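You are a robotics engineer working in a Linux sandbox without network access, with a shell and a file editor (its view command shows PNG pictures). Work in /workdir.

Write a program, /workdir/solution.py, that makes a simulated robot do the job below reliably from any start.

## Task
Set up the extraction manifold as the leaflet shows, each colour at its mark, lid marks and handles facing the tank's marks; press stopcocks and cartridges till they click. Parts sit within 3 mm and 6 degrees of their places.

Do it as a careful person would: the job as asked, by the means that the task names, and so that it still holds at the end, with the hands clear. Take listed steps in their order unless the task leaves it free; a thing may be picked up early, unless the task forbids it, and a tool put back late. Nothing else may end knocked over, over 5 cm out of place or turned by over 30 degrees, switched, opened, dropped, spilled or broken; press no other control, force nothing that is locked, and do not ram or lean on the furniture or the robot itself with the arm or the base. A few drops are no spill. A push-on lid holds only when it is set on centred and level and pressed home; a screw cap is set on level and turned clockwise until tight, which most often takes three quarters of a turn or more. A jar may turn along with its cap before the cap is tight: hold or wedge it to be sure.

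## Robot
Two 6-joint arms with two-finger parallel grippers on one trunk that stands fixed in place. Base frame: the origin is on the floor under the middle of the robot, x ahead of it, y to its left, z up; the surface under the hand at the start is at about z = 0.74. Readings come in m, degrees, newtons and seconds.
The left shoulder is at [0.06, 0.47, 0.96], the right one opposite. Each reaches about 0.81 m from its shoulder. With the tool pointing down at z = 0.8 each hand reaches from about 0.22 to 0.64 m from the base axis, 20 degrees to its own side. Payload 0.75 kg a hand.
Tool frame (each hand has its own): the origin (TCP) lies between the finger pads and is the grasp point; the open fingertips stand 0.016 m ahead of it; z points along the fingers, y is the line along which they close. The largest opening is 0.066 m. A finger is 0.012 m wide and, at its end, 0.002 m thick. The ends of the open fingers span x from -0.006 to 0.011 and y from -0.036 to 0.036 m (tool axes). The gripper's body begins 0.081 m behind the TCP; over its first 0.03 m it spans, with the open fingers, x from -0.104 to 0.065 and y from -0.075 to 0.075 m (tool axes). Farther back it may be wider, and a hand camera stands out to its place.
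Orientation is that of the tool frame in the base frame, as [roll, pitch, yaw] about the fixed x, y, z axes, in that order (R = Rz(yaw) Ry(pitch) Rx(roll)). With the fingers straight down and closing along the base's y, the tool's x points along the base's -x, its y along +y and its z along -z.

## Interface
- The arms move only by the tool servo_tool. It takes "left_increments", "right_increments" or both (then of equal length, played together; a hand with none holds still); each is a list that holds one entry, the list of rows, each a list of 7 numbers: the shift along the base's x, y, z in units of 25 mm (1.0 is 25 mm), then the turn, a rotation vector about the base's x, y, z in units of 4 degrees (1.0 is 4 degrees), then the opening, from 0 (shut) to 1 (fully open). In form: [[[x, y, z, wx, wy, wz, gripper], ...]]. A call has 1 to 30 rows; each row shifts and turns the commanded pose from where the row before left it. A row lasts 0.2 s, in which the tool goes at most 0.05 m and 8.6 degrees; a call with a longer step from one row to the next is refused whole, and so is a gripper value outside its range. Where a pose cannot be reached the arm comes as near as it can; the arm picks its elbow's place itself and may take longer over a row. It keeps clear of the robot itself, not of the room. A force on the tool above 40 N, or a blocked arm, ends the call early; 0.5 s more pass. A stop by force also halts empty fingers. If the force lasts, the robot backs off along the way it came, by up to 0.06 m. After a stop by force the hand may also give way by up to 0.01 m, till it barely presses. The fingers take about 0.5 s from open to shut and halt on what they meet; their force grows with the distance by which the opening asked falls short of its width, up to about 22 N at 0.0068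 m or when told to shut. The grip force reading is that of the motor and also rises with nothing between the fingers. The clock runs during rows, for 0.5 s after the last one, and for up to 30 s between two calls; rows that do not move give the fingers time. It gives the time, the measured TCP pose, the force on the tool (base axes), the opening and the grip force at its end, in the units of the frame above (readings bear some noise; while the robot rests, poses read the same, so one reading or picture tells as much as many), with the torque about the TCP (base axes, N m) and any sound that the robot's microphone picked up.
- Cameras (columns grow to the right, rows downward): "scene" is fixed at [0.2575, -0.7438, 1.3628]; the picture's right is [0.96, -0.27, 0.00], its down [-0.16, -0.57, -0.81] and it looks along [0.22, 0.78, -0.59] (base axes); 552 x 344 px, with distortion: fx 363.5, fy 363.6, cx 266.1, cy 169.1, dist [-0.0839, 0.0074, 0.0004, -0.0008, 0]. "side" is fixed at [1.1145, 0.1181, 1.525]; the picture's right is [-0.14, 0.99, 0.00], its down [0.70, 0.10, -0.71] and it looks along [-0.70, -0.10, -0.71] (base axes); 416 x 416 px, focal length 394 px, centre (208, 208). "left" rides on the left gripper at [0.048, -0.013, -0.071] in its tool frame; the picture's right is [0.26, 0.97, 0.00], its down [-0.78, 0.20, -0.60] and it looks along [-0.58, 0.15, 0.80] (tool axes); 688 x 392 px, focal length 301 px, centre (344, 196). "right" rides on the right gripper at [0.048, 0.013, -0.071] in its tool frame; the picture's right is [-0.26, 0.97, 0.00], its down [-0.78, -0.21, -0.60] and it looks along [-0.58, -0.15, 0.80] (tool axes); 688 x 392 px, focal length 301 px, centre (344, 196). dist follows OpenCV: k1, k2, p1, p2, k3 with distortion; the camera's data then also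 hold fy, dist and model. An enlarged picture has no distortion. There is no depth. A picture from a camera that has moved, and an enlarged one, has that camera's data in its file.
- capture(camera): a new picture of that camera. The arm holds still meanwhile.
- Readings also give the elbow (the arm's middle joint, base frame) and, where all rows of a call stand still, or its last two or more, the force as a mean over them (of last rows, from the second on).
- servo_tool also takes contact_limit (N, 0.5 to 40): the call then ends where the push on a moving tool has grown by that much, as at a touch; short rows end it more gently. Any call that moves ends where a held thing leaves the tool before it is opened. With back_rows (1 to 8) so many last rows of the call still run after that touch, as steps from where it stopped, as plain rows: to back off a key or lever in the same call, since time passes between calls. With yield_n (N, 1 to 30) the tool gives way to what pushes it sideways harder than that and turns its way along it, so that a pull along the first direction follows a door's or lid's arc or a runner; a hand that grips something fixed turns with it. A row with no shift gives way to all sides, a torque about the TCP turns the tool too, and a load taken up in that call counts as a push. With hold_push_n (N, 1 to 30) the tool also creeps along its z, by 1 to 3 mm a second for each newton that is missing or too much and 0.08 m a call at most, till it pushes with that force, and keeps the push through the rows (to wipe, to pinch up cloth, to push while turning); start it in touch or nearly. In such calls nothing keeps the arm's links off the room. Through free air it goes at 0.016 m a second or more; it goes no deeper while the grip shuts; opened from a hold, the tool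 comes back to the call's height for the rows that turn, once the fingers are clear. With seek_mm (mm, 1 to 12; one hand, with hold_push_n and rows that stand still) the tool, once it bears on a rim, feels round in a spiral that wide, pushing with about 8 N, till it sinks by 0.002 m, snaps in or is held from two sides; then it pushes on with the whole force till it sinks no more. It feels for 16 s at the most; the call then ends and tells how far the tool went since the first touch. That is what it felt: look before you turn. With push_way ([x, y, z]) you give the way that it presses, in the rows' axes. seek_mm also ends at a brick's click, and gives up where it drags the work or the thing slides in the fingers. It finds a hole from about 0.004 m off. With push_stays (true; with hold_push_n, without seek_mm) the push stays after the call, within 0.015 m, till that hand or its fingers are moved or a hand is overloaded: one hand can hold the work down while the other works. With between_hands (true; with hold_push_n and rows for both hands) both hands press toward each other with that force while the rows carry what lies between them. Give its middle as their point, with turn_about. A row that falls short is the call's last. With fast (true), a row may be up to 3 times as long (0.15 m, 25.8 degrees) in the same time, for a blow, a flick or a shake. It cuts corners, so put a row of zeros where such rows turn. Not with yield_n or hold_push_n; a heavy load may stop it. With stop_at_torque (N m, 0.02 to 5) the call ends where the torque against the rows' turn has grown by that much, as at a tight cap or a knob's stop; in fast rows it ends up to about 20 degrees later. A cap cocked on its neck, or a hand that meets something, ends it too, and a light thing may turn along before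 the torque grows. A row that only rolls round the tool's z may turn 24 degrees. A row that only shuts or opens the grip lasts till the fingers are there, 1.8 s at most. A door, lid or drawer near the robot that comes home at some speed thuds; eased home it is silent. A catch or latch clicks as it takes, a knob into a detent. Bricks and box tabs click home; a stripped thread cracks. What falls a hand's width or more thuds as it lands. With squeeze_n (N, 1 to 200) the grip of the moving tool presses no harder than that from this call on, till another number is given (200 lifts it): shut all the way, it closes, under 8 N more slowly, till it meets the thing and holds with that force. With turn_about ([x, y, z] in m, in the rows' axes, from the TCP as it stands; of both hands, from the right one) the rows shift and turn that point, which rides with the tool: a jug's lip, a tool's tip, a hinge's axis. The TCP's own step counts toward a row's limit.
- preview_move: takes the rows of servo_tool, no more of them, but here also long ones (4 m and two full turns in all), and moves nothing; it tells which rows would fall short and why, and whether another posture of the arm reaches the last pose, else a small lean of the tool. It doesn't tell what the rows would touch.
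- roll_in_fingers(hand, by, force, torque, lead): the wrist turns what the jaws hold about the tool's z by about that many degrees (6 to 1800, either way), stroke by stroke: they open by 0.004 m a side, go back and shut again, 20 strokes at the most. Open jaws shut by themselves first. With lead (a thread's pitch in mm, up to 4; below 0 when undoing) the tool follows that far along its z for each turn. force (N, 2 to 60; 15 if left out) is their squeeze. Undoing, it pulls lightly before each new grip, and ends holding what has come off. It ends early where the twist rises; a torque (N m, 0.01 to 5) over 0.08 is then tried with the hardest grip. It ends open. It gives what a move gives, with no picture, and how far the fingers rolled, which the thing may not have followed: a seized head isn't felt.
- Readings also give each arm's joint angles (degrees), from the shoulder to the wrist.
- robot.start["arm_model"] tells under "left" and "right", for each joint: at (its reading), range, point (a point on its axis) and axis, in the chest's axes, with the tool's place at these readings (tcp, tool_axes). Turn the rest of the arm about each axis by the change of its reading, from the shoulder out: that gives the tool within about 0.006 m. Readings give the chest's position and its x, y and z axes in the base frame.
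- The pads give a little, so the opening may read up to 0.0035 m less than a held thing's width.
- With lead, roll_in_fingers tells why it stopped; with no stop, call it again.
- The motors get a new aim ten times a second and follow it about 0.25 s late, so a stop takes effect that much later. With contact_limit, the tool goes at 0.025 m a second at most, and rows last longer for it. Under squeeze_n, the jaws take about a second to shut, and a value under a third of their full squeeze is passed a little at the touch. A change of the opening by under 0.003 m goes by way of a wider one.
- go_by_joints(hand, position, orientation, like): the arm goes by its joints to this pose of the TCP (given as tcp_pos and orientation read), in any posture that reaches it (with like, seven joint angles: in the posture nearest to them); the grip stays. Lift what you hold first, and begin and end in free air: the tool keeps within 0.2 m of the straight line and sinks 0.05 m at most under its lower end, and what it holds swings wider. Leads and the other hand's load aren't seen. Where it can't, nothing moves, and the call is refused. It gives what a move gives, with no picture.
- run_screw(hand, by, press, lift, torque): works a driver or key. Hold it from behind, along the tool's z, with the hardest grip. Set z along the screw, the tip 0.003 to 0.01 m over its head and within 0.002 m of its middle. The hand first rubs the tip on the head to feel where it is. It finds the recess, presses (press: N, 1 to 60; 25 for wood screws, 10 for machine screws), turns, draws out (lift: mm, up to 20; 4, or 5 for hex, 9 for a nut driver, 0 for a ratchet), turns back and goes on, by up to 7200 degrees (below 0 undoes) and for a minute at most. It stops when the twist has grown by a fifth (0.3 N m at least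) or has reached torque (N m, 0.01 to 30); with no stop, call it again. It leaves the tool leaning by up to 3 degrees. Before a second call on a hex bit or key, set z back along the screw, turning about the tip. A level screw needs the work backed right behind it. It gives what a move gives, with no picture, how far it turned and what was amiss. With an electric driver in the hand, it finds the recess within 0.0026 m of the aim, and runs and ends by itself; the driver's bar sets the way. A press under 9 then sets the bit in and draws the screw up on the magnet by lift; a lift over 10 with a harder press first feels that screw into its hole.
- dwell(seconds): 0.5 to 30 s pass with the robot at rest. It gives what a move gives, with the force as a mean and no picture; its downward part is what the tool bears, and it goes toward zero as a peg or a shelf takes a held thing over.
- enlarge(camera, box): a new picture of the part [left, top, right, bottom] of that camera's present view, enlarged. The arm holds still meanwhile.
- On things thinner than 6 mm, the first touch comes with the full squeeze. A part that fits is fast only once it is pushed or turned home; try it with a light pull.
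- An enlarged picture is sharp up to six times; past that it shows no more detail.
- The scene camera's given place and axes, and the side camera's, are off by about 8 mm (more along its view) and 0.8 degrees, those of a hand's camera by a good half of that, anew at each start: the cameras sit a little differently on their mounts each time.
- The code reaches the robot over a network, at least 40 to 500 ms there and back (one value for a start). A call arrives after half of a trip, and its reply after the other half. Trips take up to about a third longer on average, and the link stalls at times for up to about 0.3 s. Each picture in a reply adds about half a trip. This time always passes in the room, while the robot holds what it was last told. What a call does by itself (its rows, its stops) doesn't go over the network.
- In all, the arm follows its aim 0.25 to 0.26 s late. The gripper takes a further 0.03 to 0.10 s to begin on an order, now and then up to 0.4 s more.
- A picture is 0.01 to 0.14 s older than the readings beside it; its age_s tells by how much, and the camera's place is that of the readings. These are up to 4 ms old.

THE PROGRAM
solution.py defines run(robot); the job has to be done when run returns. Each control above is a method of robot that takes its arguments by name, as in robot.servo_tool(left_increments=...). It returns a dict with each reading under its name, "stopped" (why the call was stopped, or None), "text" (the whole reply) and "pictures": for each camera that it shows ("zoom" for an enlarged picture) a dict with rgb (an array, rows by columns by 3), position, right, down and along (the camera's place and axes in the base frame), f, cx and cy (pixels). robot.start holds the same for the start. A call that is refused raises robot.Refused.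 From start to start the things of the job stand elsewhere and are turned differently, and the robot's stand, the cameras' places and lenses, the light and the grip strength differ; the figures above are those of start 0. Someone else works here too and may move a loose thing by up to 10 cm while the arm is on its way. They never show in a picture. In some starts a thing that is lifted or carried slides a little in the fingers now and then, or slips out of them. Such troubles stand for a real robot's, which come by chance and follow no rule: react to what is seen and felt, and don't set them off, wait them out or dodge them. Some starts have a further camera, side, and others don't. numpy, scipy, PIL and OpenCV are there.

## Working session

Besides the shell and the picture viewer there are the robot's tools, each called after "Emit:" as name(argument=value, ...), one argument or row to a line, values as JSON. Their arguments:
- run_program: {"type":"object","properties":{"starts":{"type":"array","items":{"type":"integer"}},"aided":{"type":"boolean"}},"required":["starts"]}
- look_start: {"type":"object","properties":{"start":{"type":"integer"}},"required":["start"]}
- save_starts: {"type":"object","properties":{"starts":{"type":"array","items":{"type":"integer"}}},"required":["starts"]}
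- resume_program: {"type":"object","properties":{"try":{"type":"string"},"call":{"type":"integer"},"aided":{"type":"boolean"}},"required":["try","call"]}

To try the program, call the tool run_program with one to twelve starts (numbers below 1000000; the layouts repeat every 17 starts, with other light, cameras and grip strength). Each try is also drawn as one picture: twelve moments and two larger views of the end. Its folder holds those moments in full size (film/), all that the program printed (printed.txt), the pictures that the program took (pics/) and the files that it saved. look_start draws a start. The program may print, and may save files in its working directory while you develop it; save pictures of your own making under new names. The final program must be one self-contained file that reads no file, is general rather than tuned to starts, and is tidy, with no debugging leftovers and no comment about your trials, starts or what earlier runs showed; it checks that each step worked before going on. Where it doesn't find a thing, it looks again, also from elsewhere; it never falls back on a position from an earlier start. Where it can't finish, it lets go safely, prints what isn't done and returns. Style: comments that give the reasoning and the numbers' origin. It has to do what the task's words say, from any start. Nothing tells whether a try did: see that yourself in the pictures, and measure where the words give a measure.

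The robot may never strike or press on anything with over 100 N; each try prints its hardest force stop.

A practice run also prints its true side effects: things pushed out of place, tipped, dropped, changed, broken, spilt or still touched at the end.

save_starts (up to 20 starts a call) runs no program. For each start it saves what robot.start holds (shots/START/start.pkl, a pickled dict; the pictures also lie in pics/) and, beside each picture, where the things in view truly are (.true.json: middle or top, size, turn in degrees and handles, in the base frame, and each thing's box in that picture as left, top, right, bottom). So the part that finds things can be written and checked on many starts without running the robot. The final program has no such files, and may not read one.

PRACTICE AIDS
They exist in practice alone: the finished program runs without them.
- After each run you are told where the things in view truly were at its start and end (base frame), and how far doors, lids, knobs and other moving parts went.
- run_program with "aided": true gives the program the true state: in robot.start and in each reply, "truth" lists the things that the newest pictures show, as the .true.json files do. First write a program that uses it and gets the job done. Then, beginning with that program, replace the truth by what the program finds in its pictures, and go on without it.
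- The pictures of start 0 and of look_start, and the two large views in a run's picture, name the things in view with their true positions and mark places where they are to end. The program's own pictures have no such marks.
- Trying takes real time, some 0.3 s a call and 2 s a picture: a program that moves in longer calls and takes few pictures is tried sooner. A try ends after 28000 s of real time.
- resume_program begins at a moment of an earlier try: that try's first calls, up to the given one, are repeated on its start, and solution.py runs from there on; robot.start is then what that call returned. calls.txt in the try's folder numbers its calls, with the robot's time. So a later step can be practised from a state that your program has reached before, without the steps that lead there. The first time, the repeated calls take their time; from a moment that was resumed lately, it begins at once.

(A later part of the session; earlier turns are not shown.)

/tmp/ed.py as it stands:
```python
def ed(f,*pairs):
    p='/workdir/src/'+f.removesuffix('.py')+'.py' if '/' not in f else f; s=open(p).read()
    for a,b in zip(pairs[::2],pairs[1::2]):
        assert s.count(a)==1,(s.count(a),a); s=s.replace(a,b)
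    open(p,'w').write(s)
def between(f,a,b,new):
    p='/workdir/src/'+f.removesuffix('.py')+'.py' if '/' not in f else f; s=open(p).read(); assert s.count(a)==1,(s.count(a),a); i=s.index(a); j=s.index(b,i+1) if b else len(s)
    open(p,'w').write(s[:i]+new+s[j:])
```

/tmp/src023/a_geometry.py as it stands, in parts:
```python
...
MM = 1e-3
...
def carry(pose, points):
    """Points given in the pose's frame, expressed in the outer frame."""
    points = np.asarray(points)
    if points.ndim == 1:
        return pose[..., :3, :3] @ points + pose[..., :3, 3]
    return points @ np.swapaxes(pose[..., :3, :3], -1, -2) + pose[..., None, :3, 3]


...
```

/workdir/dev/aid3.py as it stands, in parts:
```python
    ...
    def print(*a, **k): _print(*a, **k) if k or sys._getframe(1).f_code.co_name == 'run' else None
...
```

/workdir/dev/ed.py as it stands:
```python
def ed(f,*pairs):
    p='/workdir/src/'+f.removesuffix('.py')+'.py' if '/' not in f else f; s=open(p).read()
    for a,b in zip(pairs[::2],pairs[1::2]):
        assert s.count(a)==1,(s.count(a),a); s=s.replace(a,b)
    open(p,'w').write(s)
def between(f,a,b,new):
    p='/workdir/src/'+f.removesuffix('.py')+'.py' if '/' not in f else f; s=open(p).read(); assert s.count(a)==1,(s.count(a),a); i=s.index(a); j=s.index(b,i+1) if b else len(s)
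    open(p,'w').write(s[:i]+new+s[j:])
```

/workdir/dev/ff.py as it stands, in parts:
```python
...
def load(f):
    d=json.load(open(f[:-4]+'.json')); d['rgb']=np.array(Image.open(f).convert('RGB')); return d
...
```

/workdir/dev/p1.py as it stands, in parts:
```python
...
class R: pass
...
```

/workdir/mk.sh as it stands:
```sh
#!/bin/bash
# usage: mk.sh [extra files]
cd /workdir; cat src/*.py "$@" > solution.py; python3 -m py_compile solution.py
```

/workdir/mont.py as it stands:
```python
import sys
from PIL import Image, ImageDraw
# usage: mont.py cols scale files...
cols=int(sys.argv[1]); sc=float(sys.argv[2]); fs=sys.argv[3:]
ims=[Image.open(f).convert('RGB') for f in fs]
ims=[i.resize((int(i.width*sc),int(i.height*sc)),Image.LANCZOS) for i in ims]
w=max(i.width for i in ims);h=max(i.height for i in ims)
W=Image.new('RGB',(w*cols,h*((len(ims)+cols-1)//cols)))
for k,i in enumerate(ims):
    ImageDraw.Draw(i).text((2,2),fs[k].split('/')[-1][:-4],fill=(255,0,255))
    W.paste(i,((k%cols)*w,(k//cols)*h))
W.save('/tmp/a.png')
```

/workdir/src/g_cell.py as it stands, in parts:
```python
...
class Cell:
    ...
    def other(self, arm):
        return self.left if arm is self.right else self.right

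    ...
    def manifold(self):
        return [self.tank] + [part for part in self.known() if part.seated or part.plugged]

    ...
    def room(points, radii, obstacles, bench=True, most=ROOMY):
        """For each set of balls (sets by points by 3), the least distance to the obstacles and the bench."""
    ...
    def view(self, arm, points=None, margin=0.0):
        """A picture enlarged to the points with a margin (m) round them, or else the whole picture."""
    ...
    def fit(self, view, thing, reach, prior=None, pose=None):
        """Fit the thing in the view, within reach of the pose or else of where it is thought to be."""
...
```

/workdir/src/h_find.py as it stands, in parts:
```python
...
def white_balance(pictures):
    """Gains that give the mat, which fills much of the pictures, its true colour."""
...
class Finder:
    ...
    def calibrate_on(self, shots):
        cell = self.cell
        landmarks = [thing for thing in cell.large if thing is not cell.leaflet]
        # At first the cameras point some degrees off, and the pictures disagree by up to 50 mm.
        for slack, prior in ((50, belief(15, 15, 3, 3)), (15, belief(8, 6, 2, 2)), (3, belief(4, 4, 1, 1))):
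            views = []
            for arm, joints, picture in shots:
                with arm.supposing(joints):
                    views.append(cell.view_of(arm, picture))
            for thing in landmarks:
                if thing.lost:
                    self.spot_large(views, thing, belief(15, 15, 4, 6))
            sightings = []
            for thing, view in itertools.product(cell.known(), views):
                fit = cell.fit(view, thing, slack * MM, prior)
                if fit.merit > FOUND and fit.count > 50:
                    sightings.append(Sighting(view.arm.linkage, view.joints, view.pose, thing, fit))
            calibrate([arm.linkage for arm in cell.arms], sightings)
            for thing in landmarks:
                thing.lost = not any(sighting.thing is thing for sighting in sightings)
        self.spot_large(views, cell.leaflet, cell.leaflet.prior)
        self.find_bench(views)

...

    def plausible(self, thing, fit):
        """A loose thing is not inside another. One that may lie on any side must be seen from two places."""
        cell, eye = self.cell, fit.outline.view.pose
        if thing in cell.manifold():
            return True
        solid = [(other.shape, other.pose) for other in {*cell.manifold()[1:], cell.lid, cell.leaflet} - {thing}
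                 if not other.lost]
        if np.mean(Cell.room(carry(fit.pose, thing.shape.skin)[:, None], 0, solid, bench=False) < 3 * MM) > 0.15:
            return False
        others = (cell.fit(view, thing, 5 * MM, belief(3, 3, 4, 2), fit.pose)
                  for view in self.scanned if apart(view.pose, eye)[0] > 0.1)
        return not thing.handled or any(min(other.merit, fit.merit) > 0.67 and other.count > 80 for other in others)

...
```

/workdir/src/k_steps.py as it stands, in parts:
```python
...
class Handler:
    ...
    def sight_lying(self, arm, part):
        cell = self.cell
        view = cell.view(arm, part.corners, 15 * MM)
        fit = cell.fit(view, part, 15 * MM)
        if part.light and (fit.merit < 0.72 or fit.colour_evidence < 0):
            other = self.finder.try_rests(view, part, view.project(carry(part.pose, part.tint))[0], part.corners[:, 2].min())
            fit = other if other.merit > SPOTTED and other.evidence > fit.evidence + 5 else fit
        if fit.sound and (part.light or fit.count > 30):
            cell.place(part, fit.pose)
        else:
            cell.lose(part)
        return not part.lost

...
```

```bash
cd /workdir/dev; cat p1.py | head -30; cat > r8.py <<'EOF'
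from p1 import *
run=sys.argv[1]
S=pickle.load(open(f'/workdir/runs/{run}/shots.pkl','rb')); r=R(); r.start=pickle.load(open('/workdir/shots/0/start.pkl','rb')); c=Cell(r); A={a.side:a for a in c.arms}
for s,(lens,gains,q) in S['arms'].items(): A[s].linkage.lens=lens; A[s].gains=white_balance([p for t,_,p in S['shots'] if t==s]); A[s].joints=q
F=Finder(c)
pl=c.place
def place(t,p,alone=False):
    pl(t,p,alone); T=S['truth'].get(t.name)
    print('place',t.name,None if T is None else np.round((t.middle-T['centre'])/MM))
c.place=place
op=F.plausible
def pp(t,fit):
    r=op(t,fit); T=S['truth'].get(t.name)
    if t is c.rack: print('  plaus',r,np.round((carry(fit.pose,t.shape.middle)-T['centre'])/MM),round(fit.merit,2),fit.count,round(fit.evidence))
    return r
F.plausible=pp
g=F.calibrate_on.__globals__; oc=g['calibrate']
def cal(l,s):
    oc(l,s)
    print('cal',[(t.name[:4],sum(x.thing is t for x in s),np.round((t.middle-S['truth'][t.name]['centre'])/MM).tolist()) for t in c.large[:3] if t.pose is not None], [(round(x.fit.merit,2),x.fit.count) for x in s if x.thing is c.rack])
g['calibrate']=cal
F.calibrate_on([(A[s],q,p) for s,q,p in S['shots']])
print({k:np.round(S['truth'][k]['centre'],3) for k in ('rack','lid')})
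import cv2
for i,(s,q,p) in enumerate(S['shots']): cv2.imwrite(f'/tmp/s{i:02d}.png',p['rgb'][...,::-1])
EOF
cd ..; ./mk.sh; cd dev; OPENBLAS_NUM_THREADS=1 python3 r8.py 024_start27; cd ..; rm -f /tmp/a.png; python3 mont.py 4 0.6 /tmp/s??.png
```

```text
from v1 import *
class R: pass
def key(n):
    w=n.split(); return ' '.join(w[-2:]) if 'board' in n else (w[0]+' '+w[-1] if w[0] in CN else w[-1])
def gs(g):
    G=g.poses[0]; return f"({G[0,3]*1e3:.0f},z{G[2,3]*1e3:.0f} l{angle_between(G[:3,2],-UP)/DEG:.0f}{'^' if G[2,0]>.01 else ''})"
def mkcell(s):
    r=R(); r.start=pickle.load(open(f'/workdir/shots/{s}/start.pkl','rb')); c=Cell(r); T={key(n):t for n,t in truth(s).items()}
    for t in c.large+c.small+[c.leaflet]:
        if t.name in T: t.pose=true_pose(T[t.name])
    return c
if __name__=='__main__':
  for s in map(int,sys.argv[1:]):
    t0=time.time(); c=mkcell(s); P=Planner(c); out=[]
    if s==5: c.tank.pose=shift(.649,.065,.74)@turn(2,-90*DEG)
    for p in [c.rack]+c.tubes+[c.lid]+c.stopcocks+c.cartridges:
        pl=P.plan(p); out.append(f"{p.name.split()[-1][:2]}:{pl.cost:.1f}"+(pl.arm.side[0].upper()+gs(pl.grasp)+(gs(pl.next_grasp) if pl.next_grasp else '') if pl.arm else ''))
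        p.pose=p.base.pose@p.seat
    print(s,f'{time.time()-t0:.0f}s',' '.join(out),flush=True)
_mk=mkcell
def mkcell(s):
    c=_mk(s); c.bench=pickle.load(open('/workdir/dev/bench.pkl','rb'))[s%17]
    if c.leaflet.pose is None:
        for f in sorted(glob.glob(f'/workdir/runs/01[4-9]_start{s}/v*.pkl'))[::-1][:5]:
            d=pickle.load(open(f,'rb'))
            if 'leaflet' in d['things']: c.leaflet.pose=d['things']['leaflet']
    return c
place tank [ 5. 10.  6.]
place lid [-0. 10.  2.]
  plaus True [ 5. 15.  3.] 0.56 190 34
  plaus True [ 5. 15.  3.] 0.56 190 34
  plaus True [ 46. -40.  -0.] 0.6 216 48
place rack [ 46. -40.  -0.]
place tube board [-1. 10.  5.]
place cartridge board [ -1.  13. -14.]Traceback (most recent call last):
  File "/workdir/dev/r8.py", line 22, in <module>
    F.calibrate_on([(A[s],q,p) for s,q,p in S['shots']])
    ~~~~~~~~~~~~~~^^^^^^^^^^^^^^^^^^^^^^^^^^^^^^^^^^^^^^
  File "/workdir/src/h_find.py", line 157, in calibrate_on
    calibrate([arm.linkage for arm in cell.arms], sightings)
    ~~~~~~~~~^^^^^^^^^^^^^^^^^^^^^^^^^^^^^^^^^^^^^^^^^^^^^^^
  File "/workdir/dev/r8.py", line 20, in cal
    print('cal',[(t.name[:4],sum(x.thing is t for x in s),np.round((t.middle-S['truth'][t.name]['centre'])/MM).tolist()) for t in c.large[:3] if t.pose is not None], [(round(x.fit.merit,2),x.fit.count) for x in s if x.thing is c.rack])
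                                                                                                                                                                              ^^^^^
AttributeError: 'Sighting' object has no attribute 'fit'
Traceback (most recent call last):
  File "/workdir/mont.py", line 5, in <module>
    ims=[Image.open(f).convert('RGB') for f in fs]
         ~~~~~~~~~~^^^
FileNotFoundError: [Errno 2] No such file or directory: '/tmp/s??.png'
```

View /tmp/a.png

```text
The path /tmp/a.png does not exist. Please provide a valid path.
```

```bash
cd /workdir/dev; sed -i 's/, \[(round(x.fit.merit,2),x.fit.count) for x in s if x.thing is c.rack\])/)/' r8.py; OPENBLAS_NUM_THREADS=1 python3 r8.py 024_start27; cd ..; rm -f /tmp/a.png; python3 mont.py 4 0.6 /tmp/s??.png
```

```text
place tank [ 5. 10.  6.]
place lid [-0. 10.  2.]
  plaus True [ 5. 15.  3.] 0.56 190 34
  plaus True [ 5. 15.  3.] 0.56 190 34
  plaus True [ 46. -40.  -0.] 0.6 216 48
place rack [ 46. -40.  -0.]
place tube board [-1. 10.  5.]
place cartridge board [ -1.  13. -14.]
cal [('tank', 7, [2.0, -2.0, 1.0]), ('lid', 5, [3.0, -2.0, -2.0]), ('rack', 3, [78.0, -10.0, -6.0])]
cal [('tank', 9, [2.0, -2.0, 1.0]), ('lid', 6, [3.0, -1.0, -1.0]), ('rack', 1, [78.0, 5.0, -4.0])]
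cal [('tank', 9, [2.0, -2.0, 1.0]), ('lid', 2, [3.0, -2.0, -1.0]), ('rack', 3, [78.0, 5.0, -4.0])]
place leaflet [-0. -0.  8.]
{'rack': array([0.38, 0.35, 0.79]), 'lid': array([0.46, 0.35, 0.77])}
```

View /tmp/a.png

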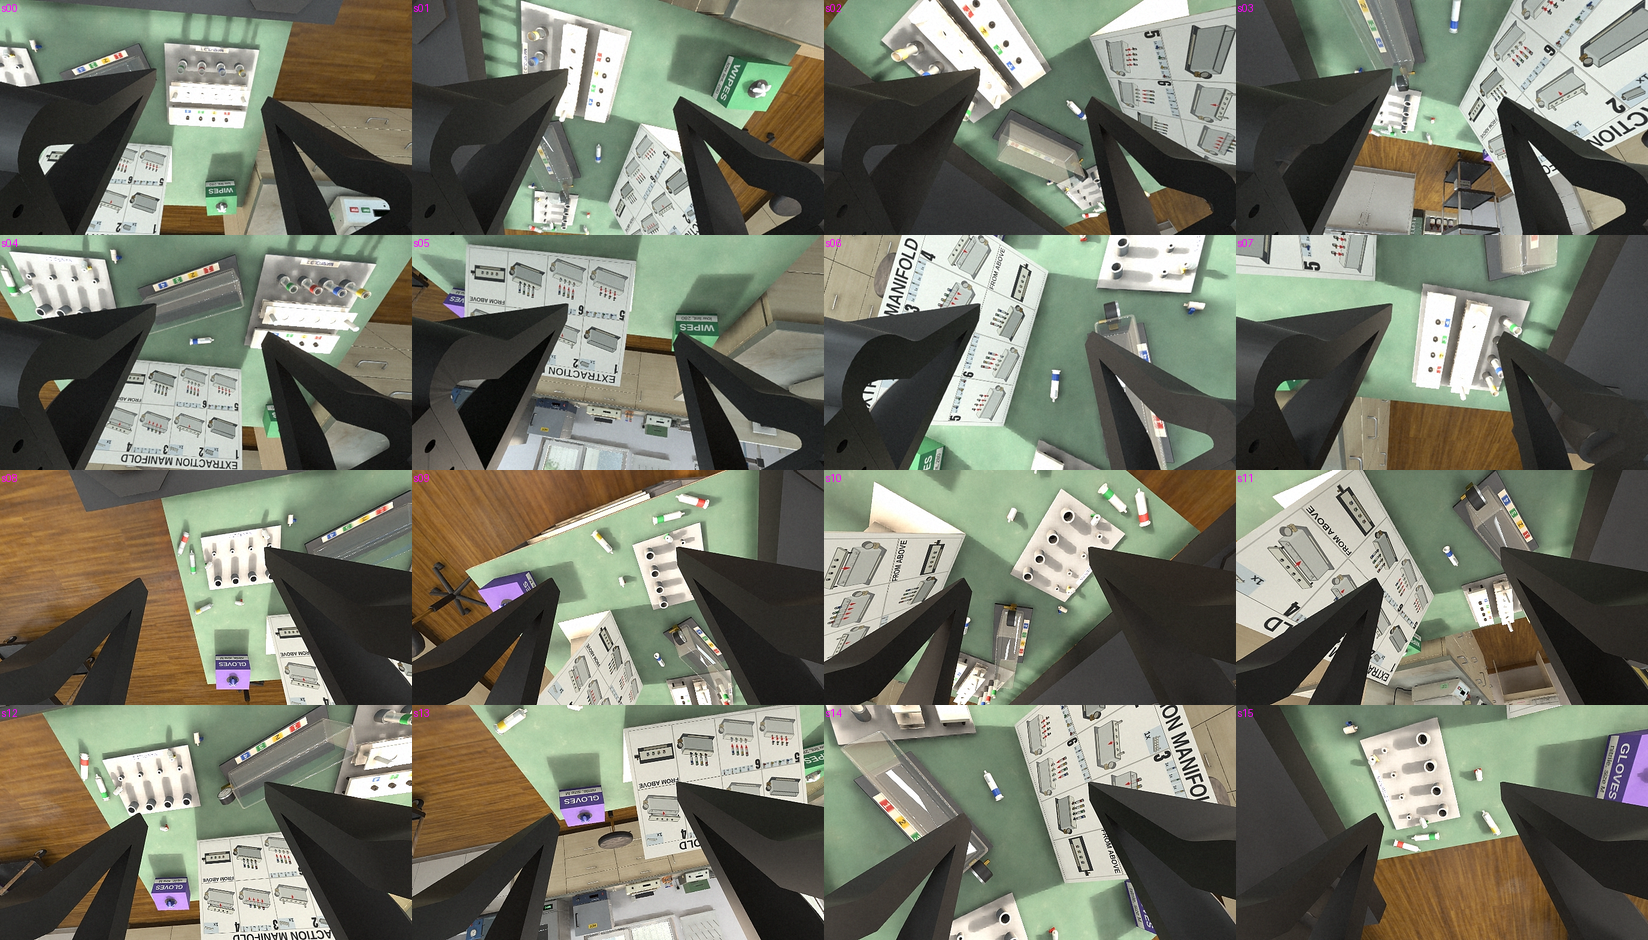

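```bash
cd /workdir; cat src/d_vision.py
```

```text
# ------------------------------------------------------------------------------------------
# Seeing: a shape's outline is laid on the edges of one or more pictures.
# ------------------------------------------------------------------------------------------

# For each paint, the mix of red, green and blue that is higher inside it than beside it. The
# colours' mixes sum to zero, so that shade and gloss make no edges in them. In the shade the
# green mat is as dark as the tank's base, so that mix also goes by the tint.
EDGE_MIX = np.array([[1, -.75, -.25], [.6, .4, -1], [-.6, 1, -.4], [-.5, -.5, 1], [-.3, -.4, -.3], [.6, -1.6, 0],
                     [-.4, -.3, -.3], [.6, 0, .4], [1.2, -2.2, 1.2], [0, 0, 0], [0, 0, 0]], np.float32)
# The step in that mix, as a share of the local brightness, that counts as a full edge.
FULL_EDGE = np.array([.25, .25, .14, .22, .22, .22, .16, .16, .16, .12, 1], np.float32)
# Brightness and two tints: where glass or a white part may be the lighter or the darker, a step in any is an edge.
ANY_MIX = np.array([[.33, .33, .33], [-.75, 1.5, -.75], [-1.2, 0, 1.2]], np.float32).T
# Hue (degrees), hue tolerance and least saturation of the four colours. The mat is green too,
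# with a saturation under 0.27; brass and wood have hues under 40.
COLOUR_RANGE = {RED: (0, 18, .28), YELLOW: (53, 11, .33), GREEN: (135, 18, .34), BLUE: (222, 17, .33)}


class View:
    """A picture with its camera: pose has x to the right, y down and z along the view."""

    def __init__(self, picture, pose, gains=1.0, screens=()):
        self.pose = pose
        self.focal = float(picture["f"])
        self.centre = np.array([picture["cx"], picture["cy"]], float) - 0.5
        self.rgb, self.gains = np.uint8(picture["rgb"]), np.float32(gains)
        self.size = np.array(self.rgb.shape[1::-1])
        self.screens = list(screens)  # (shape, pose) of what may hide the things looked for
        self._blurred, self._colours = {}, {}

    @property
    def image(self):
        """The picture without its colour cast. What is overexposed has lost that already."""
        levels = np.arange(256, dtype=np.float32)[:, None, None]
        return cv2.LUT(self.rgb, levels * (1 + (self.gains - 1) * (1 - (levels / 255) ** 6)))

    def project(self, points):
        local = (points - self.pose[:3, 3]) @ self.pose[:3, :3]
        depth = np.maximum(local[..., 2], 1e-3)
        return self.centre + self.focal * local[..., :2] / depth[..., None], depth

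    def rays(self, pixels):
        flat = (np.asarray(pixels, float) - self.centre) / self.focal
        return flat @ self.pose[:3, :2].T + self.pose[:3, 2]

    def at_height(self, pixels, height):
        rays = self.rays(pixels)
        return self.pose[:3, 3] + rays * ((height - self.pose[2, 3]) / np.minimum(rays[..., 2:], -1e-3))

    def within(self, pixels, margin=3):
        return ((pixels > margin) & (pixels < self.size - 1 - margin)).all(-1)

    def cast(self, points):
        """Where the ray to each point first meets one of the screens (1: at the point), and the paint there."""
        nearest, paints = np.full(len(points), np.inf), np.full(len(points), PLAIN)
        if not self.screens:
            return nearest, paints
        eye = self.pose[:3, 3]
        middles = np.array([carry(pose, shape.middle) for shape, pose in self.screens]) - eye
        radii = np.array([shape.radius for shape, _ in self.screens])
        crossing = np.sum(middles ** 2, 1) - (unit(points - eye) @ middles.T) ** 2 < radii ** 2
        for k in np.flatnonzero(crossing.any(0)):
            shape, pose = self.screens[k]
            rays, back = np.flatnonzero(crossing[:, k]), inverse(pose)
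            hits, found = shape.cast(carry(back, eye), carry(back, points[rays]))
            nearer = hits < nearest[rays]
            nearest[rays[nearer]], paints[rays[nearer]] = hits[nearer], found[nearer]
        return nearest, paints

    def blurred(self, sigma):
        if sigma not in self._blurred:
            self._blurred[sigma] = cv2.GaussianBlur(self.image, (0, 0), sigma)
        return self._blurred[sigma]

    def colours(self, veiled=False):
        """How surely each pixel is red, yellow, green or blue, from 0 to 1. Glass and overexposure make them pale."""
        if veiled not in self._colours:
            hue, saturation, value = cv2.split(cv2.cvtColor(self.blurred(0.8), cv2.COLOR_RGB2HSV))
            saturation = saturation * value / (value + 6) * (2 if veiled else np.clip((value - 230) / 12, 1, 2))
            self._colours[veiled] = np.dstack([
                np.clip((width + 8 * veiled - np.abs((hue - middle + 180) % 360 - 180)) / 6 + 0.5, 0, 1)
                * np.clip((saturation - least) / 0.1 + 0.5, 0, 1) * (value > 30)
                for middle, width, least in COLOUR_RANGE.values()]).astype(np.float32)
        return self._colours[veiled]

    def patches(self, mask, least=4):
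        """Middle and area of the connected patches of a mask."""
        _, _, stats, middles = cv2.connectedComponentsWithStats(mask.astype(np.uint8))
        keep = 1 + np.flatnonzero(stats[1:, cv2.CC_STAT_AREA] >= least)
        return middles[keep], stats[keep, cv2.CC_STAT_AREA]


def pick_pixels(image, pixels):
    pixels = pixels.astype(np.float32)
    return cv2.remap(image, pixels[..., 0], pixels[..., 1], cv2.INTER_LINEAR, borderMode=cv2.BORDER_REPLICATE)


class Outline:
    """The edge points that a view should show of a shape, each with its normal and inner paint."""

    def __init__(self, view, shape, pose):
        back = inverse(pose)
        eye = carry(back, view.pose[:3, 3])
        local, ways = shape.lines(eye)
        index = np.flatnonzero(view.within(view.project(carry(pose, local))[0]))
        index = index[shape.cast(eye, local[index], shrink=0.25 * MM)[0] > 1]
        if shape.glazed:  # through two panes, edges are too dull to count on
            index = index[shape.glazed.cast(eye, local[index])[0] > 1]
        hits, backdrop = view.cast(carry(pose, local[index]))
        index, backdrop = index[hits > 0.995], backdrop[hits > 0.995]
        points = carry(pose, local[index])
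        pixels, depth = view.project(points)
        along = view.project(points + ways[index] @ pose[:3, :3].T * 1e-4)[0] - pixels
        end_on = np.linalg.norm(along, axis=1) < 0.2 * 1e-4 * view.focal / depth
        normals = unit(along)[:, ::-1] * [1, -1]
        aside = normals @ (back[:3, :3] @ view.pose[:3, :2]).T
        aside *= np.maximum(0.5 * MM, 1.3 * depth / view.focal)[:, None]
        _, paints = shape.cast(eye, np.r_[local[index] - aside, local[index] + aside])
        before, after = paints.reshape(2, -1)
        inner = np.minimum(before, after)
        blends_in = (inner == backdrop) & (np.maximum(before, after) == PLAIN)
        # Off the bench a small part is shaded by the fingers, and behind it may be the lid, the leaflet or the room.
        # In the shade it is also darker than a board in full light.
        bright = ~np.isin(backdrop, (DARK, CHARCOAL)) if pose[2, 3] > BENCH + 30 * MM else backdrop == GREY
        either_way = (inner == GLASS) | (inner == WHITE) & bright & (shape.radius < 50 * MM)
        keep = (before != after) & ~end_on & (either_way | ~blends_in)
        self.either_way = either_way[keep]
        self.points, self.pixels, self.depth = points[keep], pixels[keep], depth[keep]
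        self.normals = (normals * np.where(before < after, 1, -1)[:, None])[keep]  # from inside to outside
        self.paints = inner[keep]
        self.view = view
        self.veiled = any(screen.encloses(carry(inverse(at) @ pose, shape.middle)) for screen, at in view.screens)

    def contrast(self, pixels, gap, sigma):
        """The step in each point's mix across the pixels (points by tries), and that as a share of a full edge."""
        across = self.normals[:, None] * gap
        image = self.view.blurred(sigma)
        inner, outer = pick_pixels(image, pixels - across), pick_pixels(image, pixels + across)
        step = ((inner - outer) @ EDGE_MIX[self.paints][:, :, None])[..., 0]
        step[self.either_way] = np.linalg.norm((inner - outer)[self.either_way] @ ANY_MIX, axis=-1)
        share = step / ((inner + outer) @ np.full(3, 1 / 6, np.float32) + 12) / FULL_EDGE[self.paints][:, None]
        tinted = np.flatnonzero(self.paints <= BLUE)
        if len(tinted):
            inward = (self.normals * (1 + 1 * MM * self.view.focal / self.depth)[:, None])[tinted, None]
            # Gloss washes the colour out at a round part's very edge, so it is also sought 1 mm inside.
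            sure = np.maximum(*[pick_pixels(self.view.colours(self.veiled), (pixels - across)[tinted] - inside)
                                for inside in (self.normals[tinted, None], inward)])
            share[tinted] *= np.minimum(2 * sure[np.arange(len(tinted)), :, self.paints[tinted]], 1)
        white = self.paints == WHITE
        if white.any():
            red, green, blue = cv2.split(pick_pixels(image, (pixels - across - self.normals[:, None])[white]))
            low, high = np.minimum(np.minimum(red, green), blue), np.maximum(np.maximum(red, green), blue)
            share[white] = np.minimum(share[white], 1.5) * np.clip((low / (high + 6) - 0.72) / 0.08, 0, 1)
        return step, share * self.view.within(pixels, 1)

    def best_shift(self, reach, stride):
        """The shift in the picture, up to reach pixels, at which the most points lie on edges, and their count."""
        line = np.arange(-int(reach / stride), int(reach / stride) + 1) * stride
        shifts = np.stack(np.meshgrid(line, line), -1).reshape(-1, 2)
        shifts = shifts[np.linalg.norm(shifts, axis=1) <= reach + 1e-6].astype(np.float32)
        pixels = self.pixels.astype(np.float32)[:, None] + shifts
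        _, share = self.contrast(pixels, max(1.0, 0.9 * stride), 0.8 if stride < 3.3 else 1.5)
        votes = np.clip(share, -0.3, 1).sum(0)
        return shifts[votes.argmax()], votes.max()

    def nearest_edges(self, reach):
        """For each point, how far out along its normal the picture's edge lies (pixels), and how strong it is."""
        stride = max(1.0, reach / 8)
        offsets = np.arange(-round(reach / stride) - 1, round(reach / stride) + 2) * stride
        pixels = self.pixels[:, None] + self.normals[:, None] * offsets[:, None]
        step, share = self.contrast(pixels, 1.2 * stride, 0.8 if stride < 2 else 1.5)
        peak = (step[:, 1:-1] >= step[:, :-2]) & (step[:, 1:-1] >= step[:, 2:])
        merit = peak * np.sqrt(np.clip(share[:, 1:-1], 0, 2)) / (1 + 0.6 * (offsets[1:-1] / reach) ** 2)
        rows, best = np.arange(len(step)), merit.argmax(1) + 1
        a, b, c = step[rows, best - 1], step[rows, best], step[rows, best + 1]
        between = np.clip(0.5 * (c - a) / np.maximum(2 * b - a - c, 1e-3), -0.5, 0.5)
        strength = np.clip((share[rows, best] - 0.2) / 0.5, 0, 1) * peak[rows, best - 1]
        return offsets[best] + between * stride, strength

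    def rates(self, origin):
        """Pixels that each point moves along its normal for a step of the shape about the origin."""
        slant = np.sum(self.normals * (self.pixels - self.view.centre), 1) / self.view.focal
        rate = np.c_[self.normals, -slant] @ self.view.pose[:3, :3].T * (self.view.focal / self.depth)[:, None]
        return np.c_[rate, cross(self.points - origin, rate)]


class Fit:
    """A pose found in pictures. Of count outline points the share support lies on edges."""

    def __init__(self, pose, outline=None, hits=np.zeros(0), information=np.zeros((6, 6)), pull=np.zeros(6)):
        """information and pull: the normal equations of the edges alone, for a step from that pose."""
        self.pose, self.outline, self.information, self.pull = pose, outline, information, pull
        paints = outline.paints if outline else hits
        # Glass shows only before some grounds, so it never counts against a fit.
        counted = hits[(paints != GLASS) | (np.sum(hits[paints == GLASS] - 0.55) > 0)]
        self.count, self.support = len(counted), counted.sum() / max(len(counted), 1)
        # How many more points lie on edges than the four in ten that clutter may give: of all, and of the coloured.
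        self.evidence, self.colour_evidence = np.sum(counted - 0.4), np.sum(hits[paints <= BLUE] - 0.4)

    @property
    def merit(self):
        """Support, marked down where so few points show that they might lie on edges by chance."""
        return self.support * self.count / (self.count + 8)

    @property
    def sound(self):
        """Good enough to bear out a thing that was expected there."""
        return self.support > 0.53 and self.merit > 0.39

    def verdict(self, least):
        """The step from the pose that the edges alone ask for, and its inverse covariance.

        Edge points are not independent, and the models' sizes are a percent off. So no fit is better than
        least across the view, and none tells distance or foreshortening well.
        """
        points, eye = self.outline.points, self.outline.view.pose[:3, 3]
        middle, size = points.mean(0), np.linalg.norm(points.std(0))
        along = np.outer(*[unit(middle - eye)] * 2)
        floor = block_diag(least ** 2 * np.eye(3) + np.outer(*[0.012 * (middle - eye)] * 2),
                           (0.2 * MM / size) ** 2 * along + (0.7 * DEG + 0.5 * MM / size) ** 2 * (np.eye(3) - along))
        rates = step_rates(middle, self.pose[:3, 3])
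        spread = np.linalg.inv(self.information + belief(50, 50, 20, 20))
        return spread @ self.pull, np.linalg.inv(6 * spread + rates @ floor @ rates.T)


def belief(across, height, lean, spin):
    """Inverse covariance of a pose known to so many mm across and in height, and degrees of lean and spin."""
    return np.diag(np.array([across * MM, across * MM, height * MM, lean * DEG, lean * DEG, spin * DEG]) ** -2.0)


def refine(view, shape, pose, prior, reach=3 * MM, expected=None):
    """Fit the shape's pose to the view's edges, from a guess that is off by up to reach across the view."""
    expected = pose if expected is None else expected
    for share in (1, 0.7, 0.45, 0.25, 0.12, 0.05, 0):
        outline = Outline(view, shape, pose)
        if len(outline.points) < 6:
            return Fit(pose)
        per_metre = view.focal / np.median(outline.depth)
        # Rounded corners and facets put real edges some 0.1 mm off the plain solids' edges.
        noise = np.hypot(0.4, 0.1 * MM * per_metre)
        window = max(4 * noise, 2.0, share * reach * per_metre)
        offsets, strength = outline.nearest_edges(window)
        rates, scale, step = outline.rates(pose[:3, 3]), window / 4, np.zeros(6)
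        pull = prior @ step_between(pose, expected)
        for slack in (2.5, 1.5, 1.2):  # edges far from the others' verdict lose their say
            weight = strength / scale ** 2 / (1 + ((offsets - rates @ step) / (slack * scale)) ** 2) ** 2
            information = rates.T @ (rates * weight[:, None])
            step = np.linalg.solve(information + prior, rates.T @ (weight * offsets) + pull)
        pose = nudged(pose, step)
    return Fit(pose, outline, strength * (np.abs(offsets) < 2.6 * noise), information, prior @ step - pull)


def slide(view, shape, pose, reach, stride, level=True):
    """Move the pose, level or else across the view, to where its outline matches best; also gives the match."""
    outline = Outline(view, shape, pose)
    if len(outline.points) < 6:
        return pose, 0.0
    middle = outline.points.mean(0)
    pixel, depth = view.project(middle)
    per_metre = view.focal / depth
    offset, votes = outline.best_shift(reach * per_metre, max(1.2, stride * per_metre))
    if level and view.rays(pixel + offset)[2] < -0.3:
        moved = view.at_height(pixel + offset, middle[2])
    else:
        moved = view.pose[:3, 3] + view.rays(pixel + offset) * depth
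    return shift(*(moved - middle)) @ pose, votes / (len(outline.points) + 8)
```

```bash
cd /workdir/dev; cat > /tmp/e.py <<'EOF'
from ed import *
ed('h_find','''                thing.lost = not any(sighting.thing is thing for sighting in sightings)
''','''                thing.lost = not any(sighting.thing is thing for sighting in sightings) or self.intrudes(thing, thing.pose)
''','''    def plausible(self, thing, fit):
        """A loose thing is not inside another. One that may lie on any side must be seen from two places."""
        cell, eye = self.cell, fit.outline.view.pose
        if thing in cell.manifold():
            return True
        solid = [(other.shape, other.pose) for other in {*cell.manifold()[1:], cell.lid, cell.leaflet} - {thing}
                 if not other.lost]
        if np.mean(Cell.room(carry(fit.pose, thing.shape.skin)[:, None], 0, solid, bench=False) < 3 * MM) > 0.15:
            return False
''','''    def intrudes(self, thing, pose):
        """Whether a loose thing would be inside another there: the white ones are easily taken for each other."""
        cell = self.cell
        solid = [(other.shape, other.pose) for other in {*cell.manifold()[1:], cell.lid, cell.leaflet} - {thing}
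                 if not other.lost and thing not in cell.manifold()]
        return np.mean(Cell.room(carry(pose, thing.shape.skin)[:, None], 0, solid, bench=False) < 3 * MM) > 0.15

    def plausible(self, thing, fit):
        """A thing that may have fallen, and lie on any side, must be seen from two places."""
        cell, eye = self.cell, fit.outline.view.pose
        if thing in cell.manifold():
            return True
        if self.intrudes(thing, fit.pose):
            return False
''')
ed('k_steps','''        if fit.sound and (part.light or fit.count > 30):''','''        if fit.sound and (part.light or fit.count > 30 and not self.finder.intrudes(part, fit.pose)):''')
EOF
python3 /tmp/e.py 2>&1 || PYTHONPATH=. python3 /tmp/e.py; cd ..; ./mk.sh; cd dev; OPENBLAS_NUM_THREADS=1 python3 r8.py 024_start27
```

```text
place tank [ 5. 10.  6.]
place lid [-0. 10.  2.]
  plaus True [ 5. 15.  3.] 0.56 190 34
  plaus True [ 5. 15.  3.] 0.56 190 34
  plaus True [ 46. -40.  -0.] 0.6 216 48
place rack [ 46. -40.  -0.]
place tube board [-1. 10.  5.]
place cartridge board [ -1.  13. -14.]
cal [('tank', 7, [2.0, -2.0, 1.0]), ('lid', 5, [3.0, -2.0, -2.0]), ('rack', 3, [78.0, -10.0, -6.0])]
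  plaus True [ 1. -1. -2.] 0.51 152 21
  plaus True [ 4.  1. -5.] 0.57 162 31
place rack [ 4.  1. -5.]
cal [('tank', 9, [3.0, -2.0, 1.0]), ('lid', 8, [3.0, -2.0, 0.0]), ('rack', 8, [3.0, -2.0, 0.0])]
cal [('tank', 9, [2.0, -2.0, 1.0]), ('lid', 8, [3.0, -2.0, 0.0]), ('rack', 8, [3.0, -2.0, 1.0])]
place leaflet [5. 5. 1.]
{'rack': array([0.38, 0.35, 0.79]), 'lid': array([0.46, 0.35, 0.77])}
```

```bash
cd /workdir; grep -n "intrudes" src/*.py | wc -l; echo "MAXCALLS=1300" > /tmp/opt.py; ./mk.sh dev/dbg.py dev/aid3.py /tmp/opt.py; df -h /workdir | tail -1
```

```text
4
/dev/vda        252G   12G   70G  15% /
```

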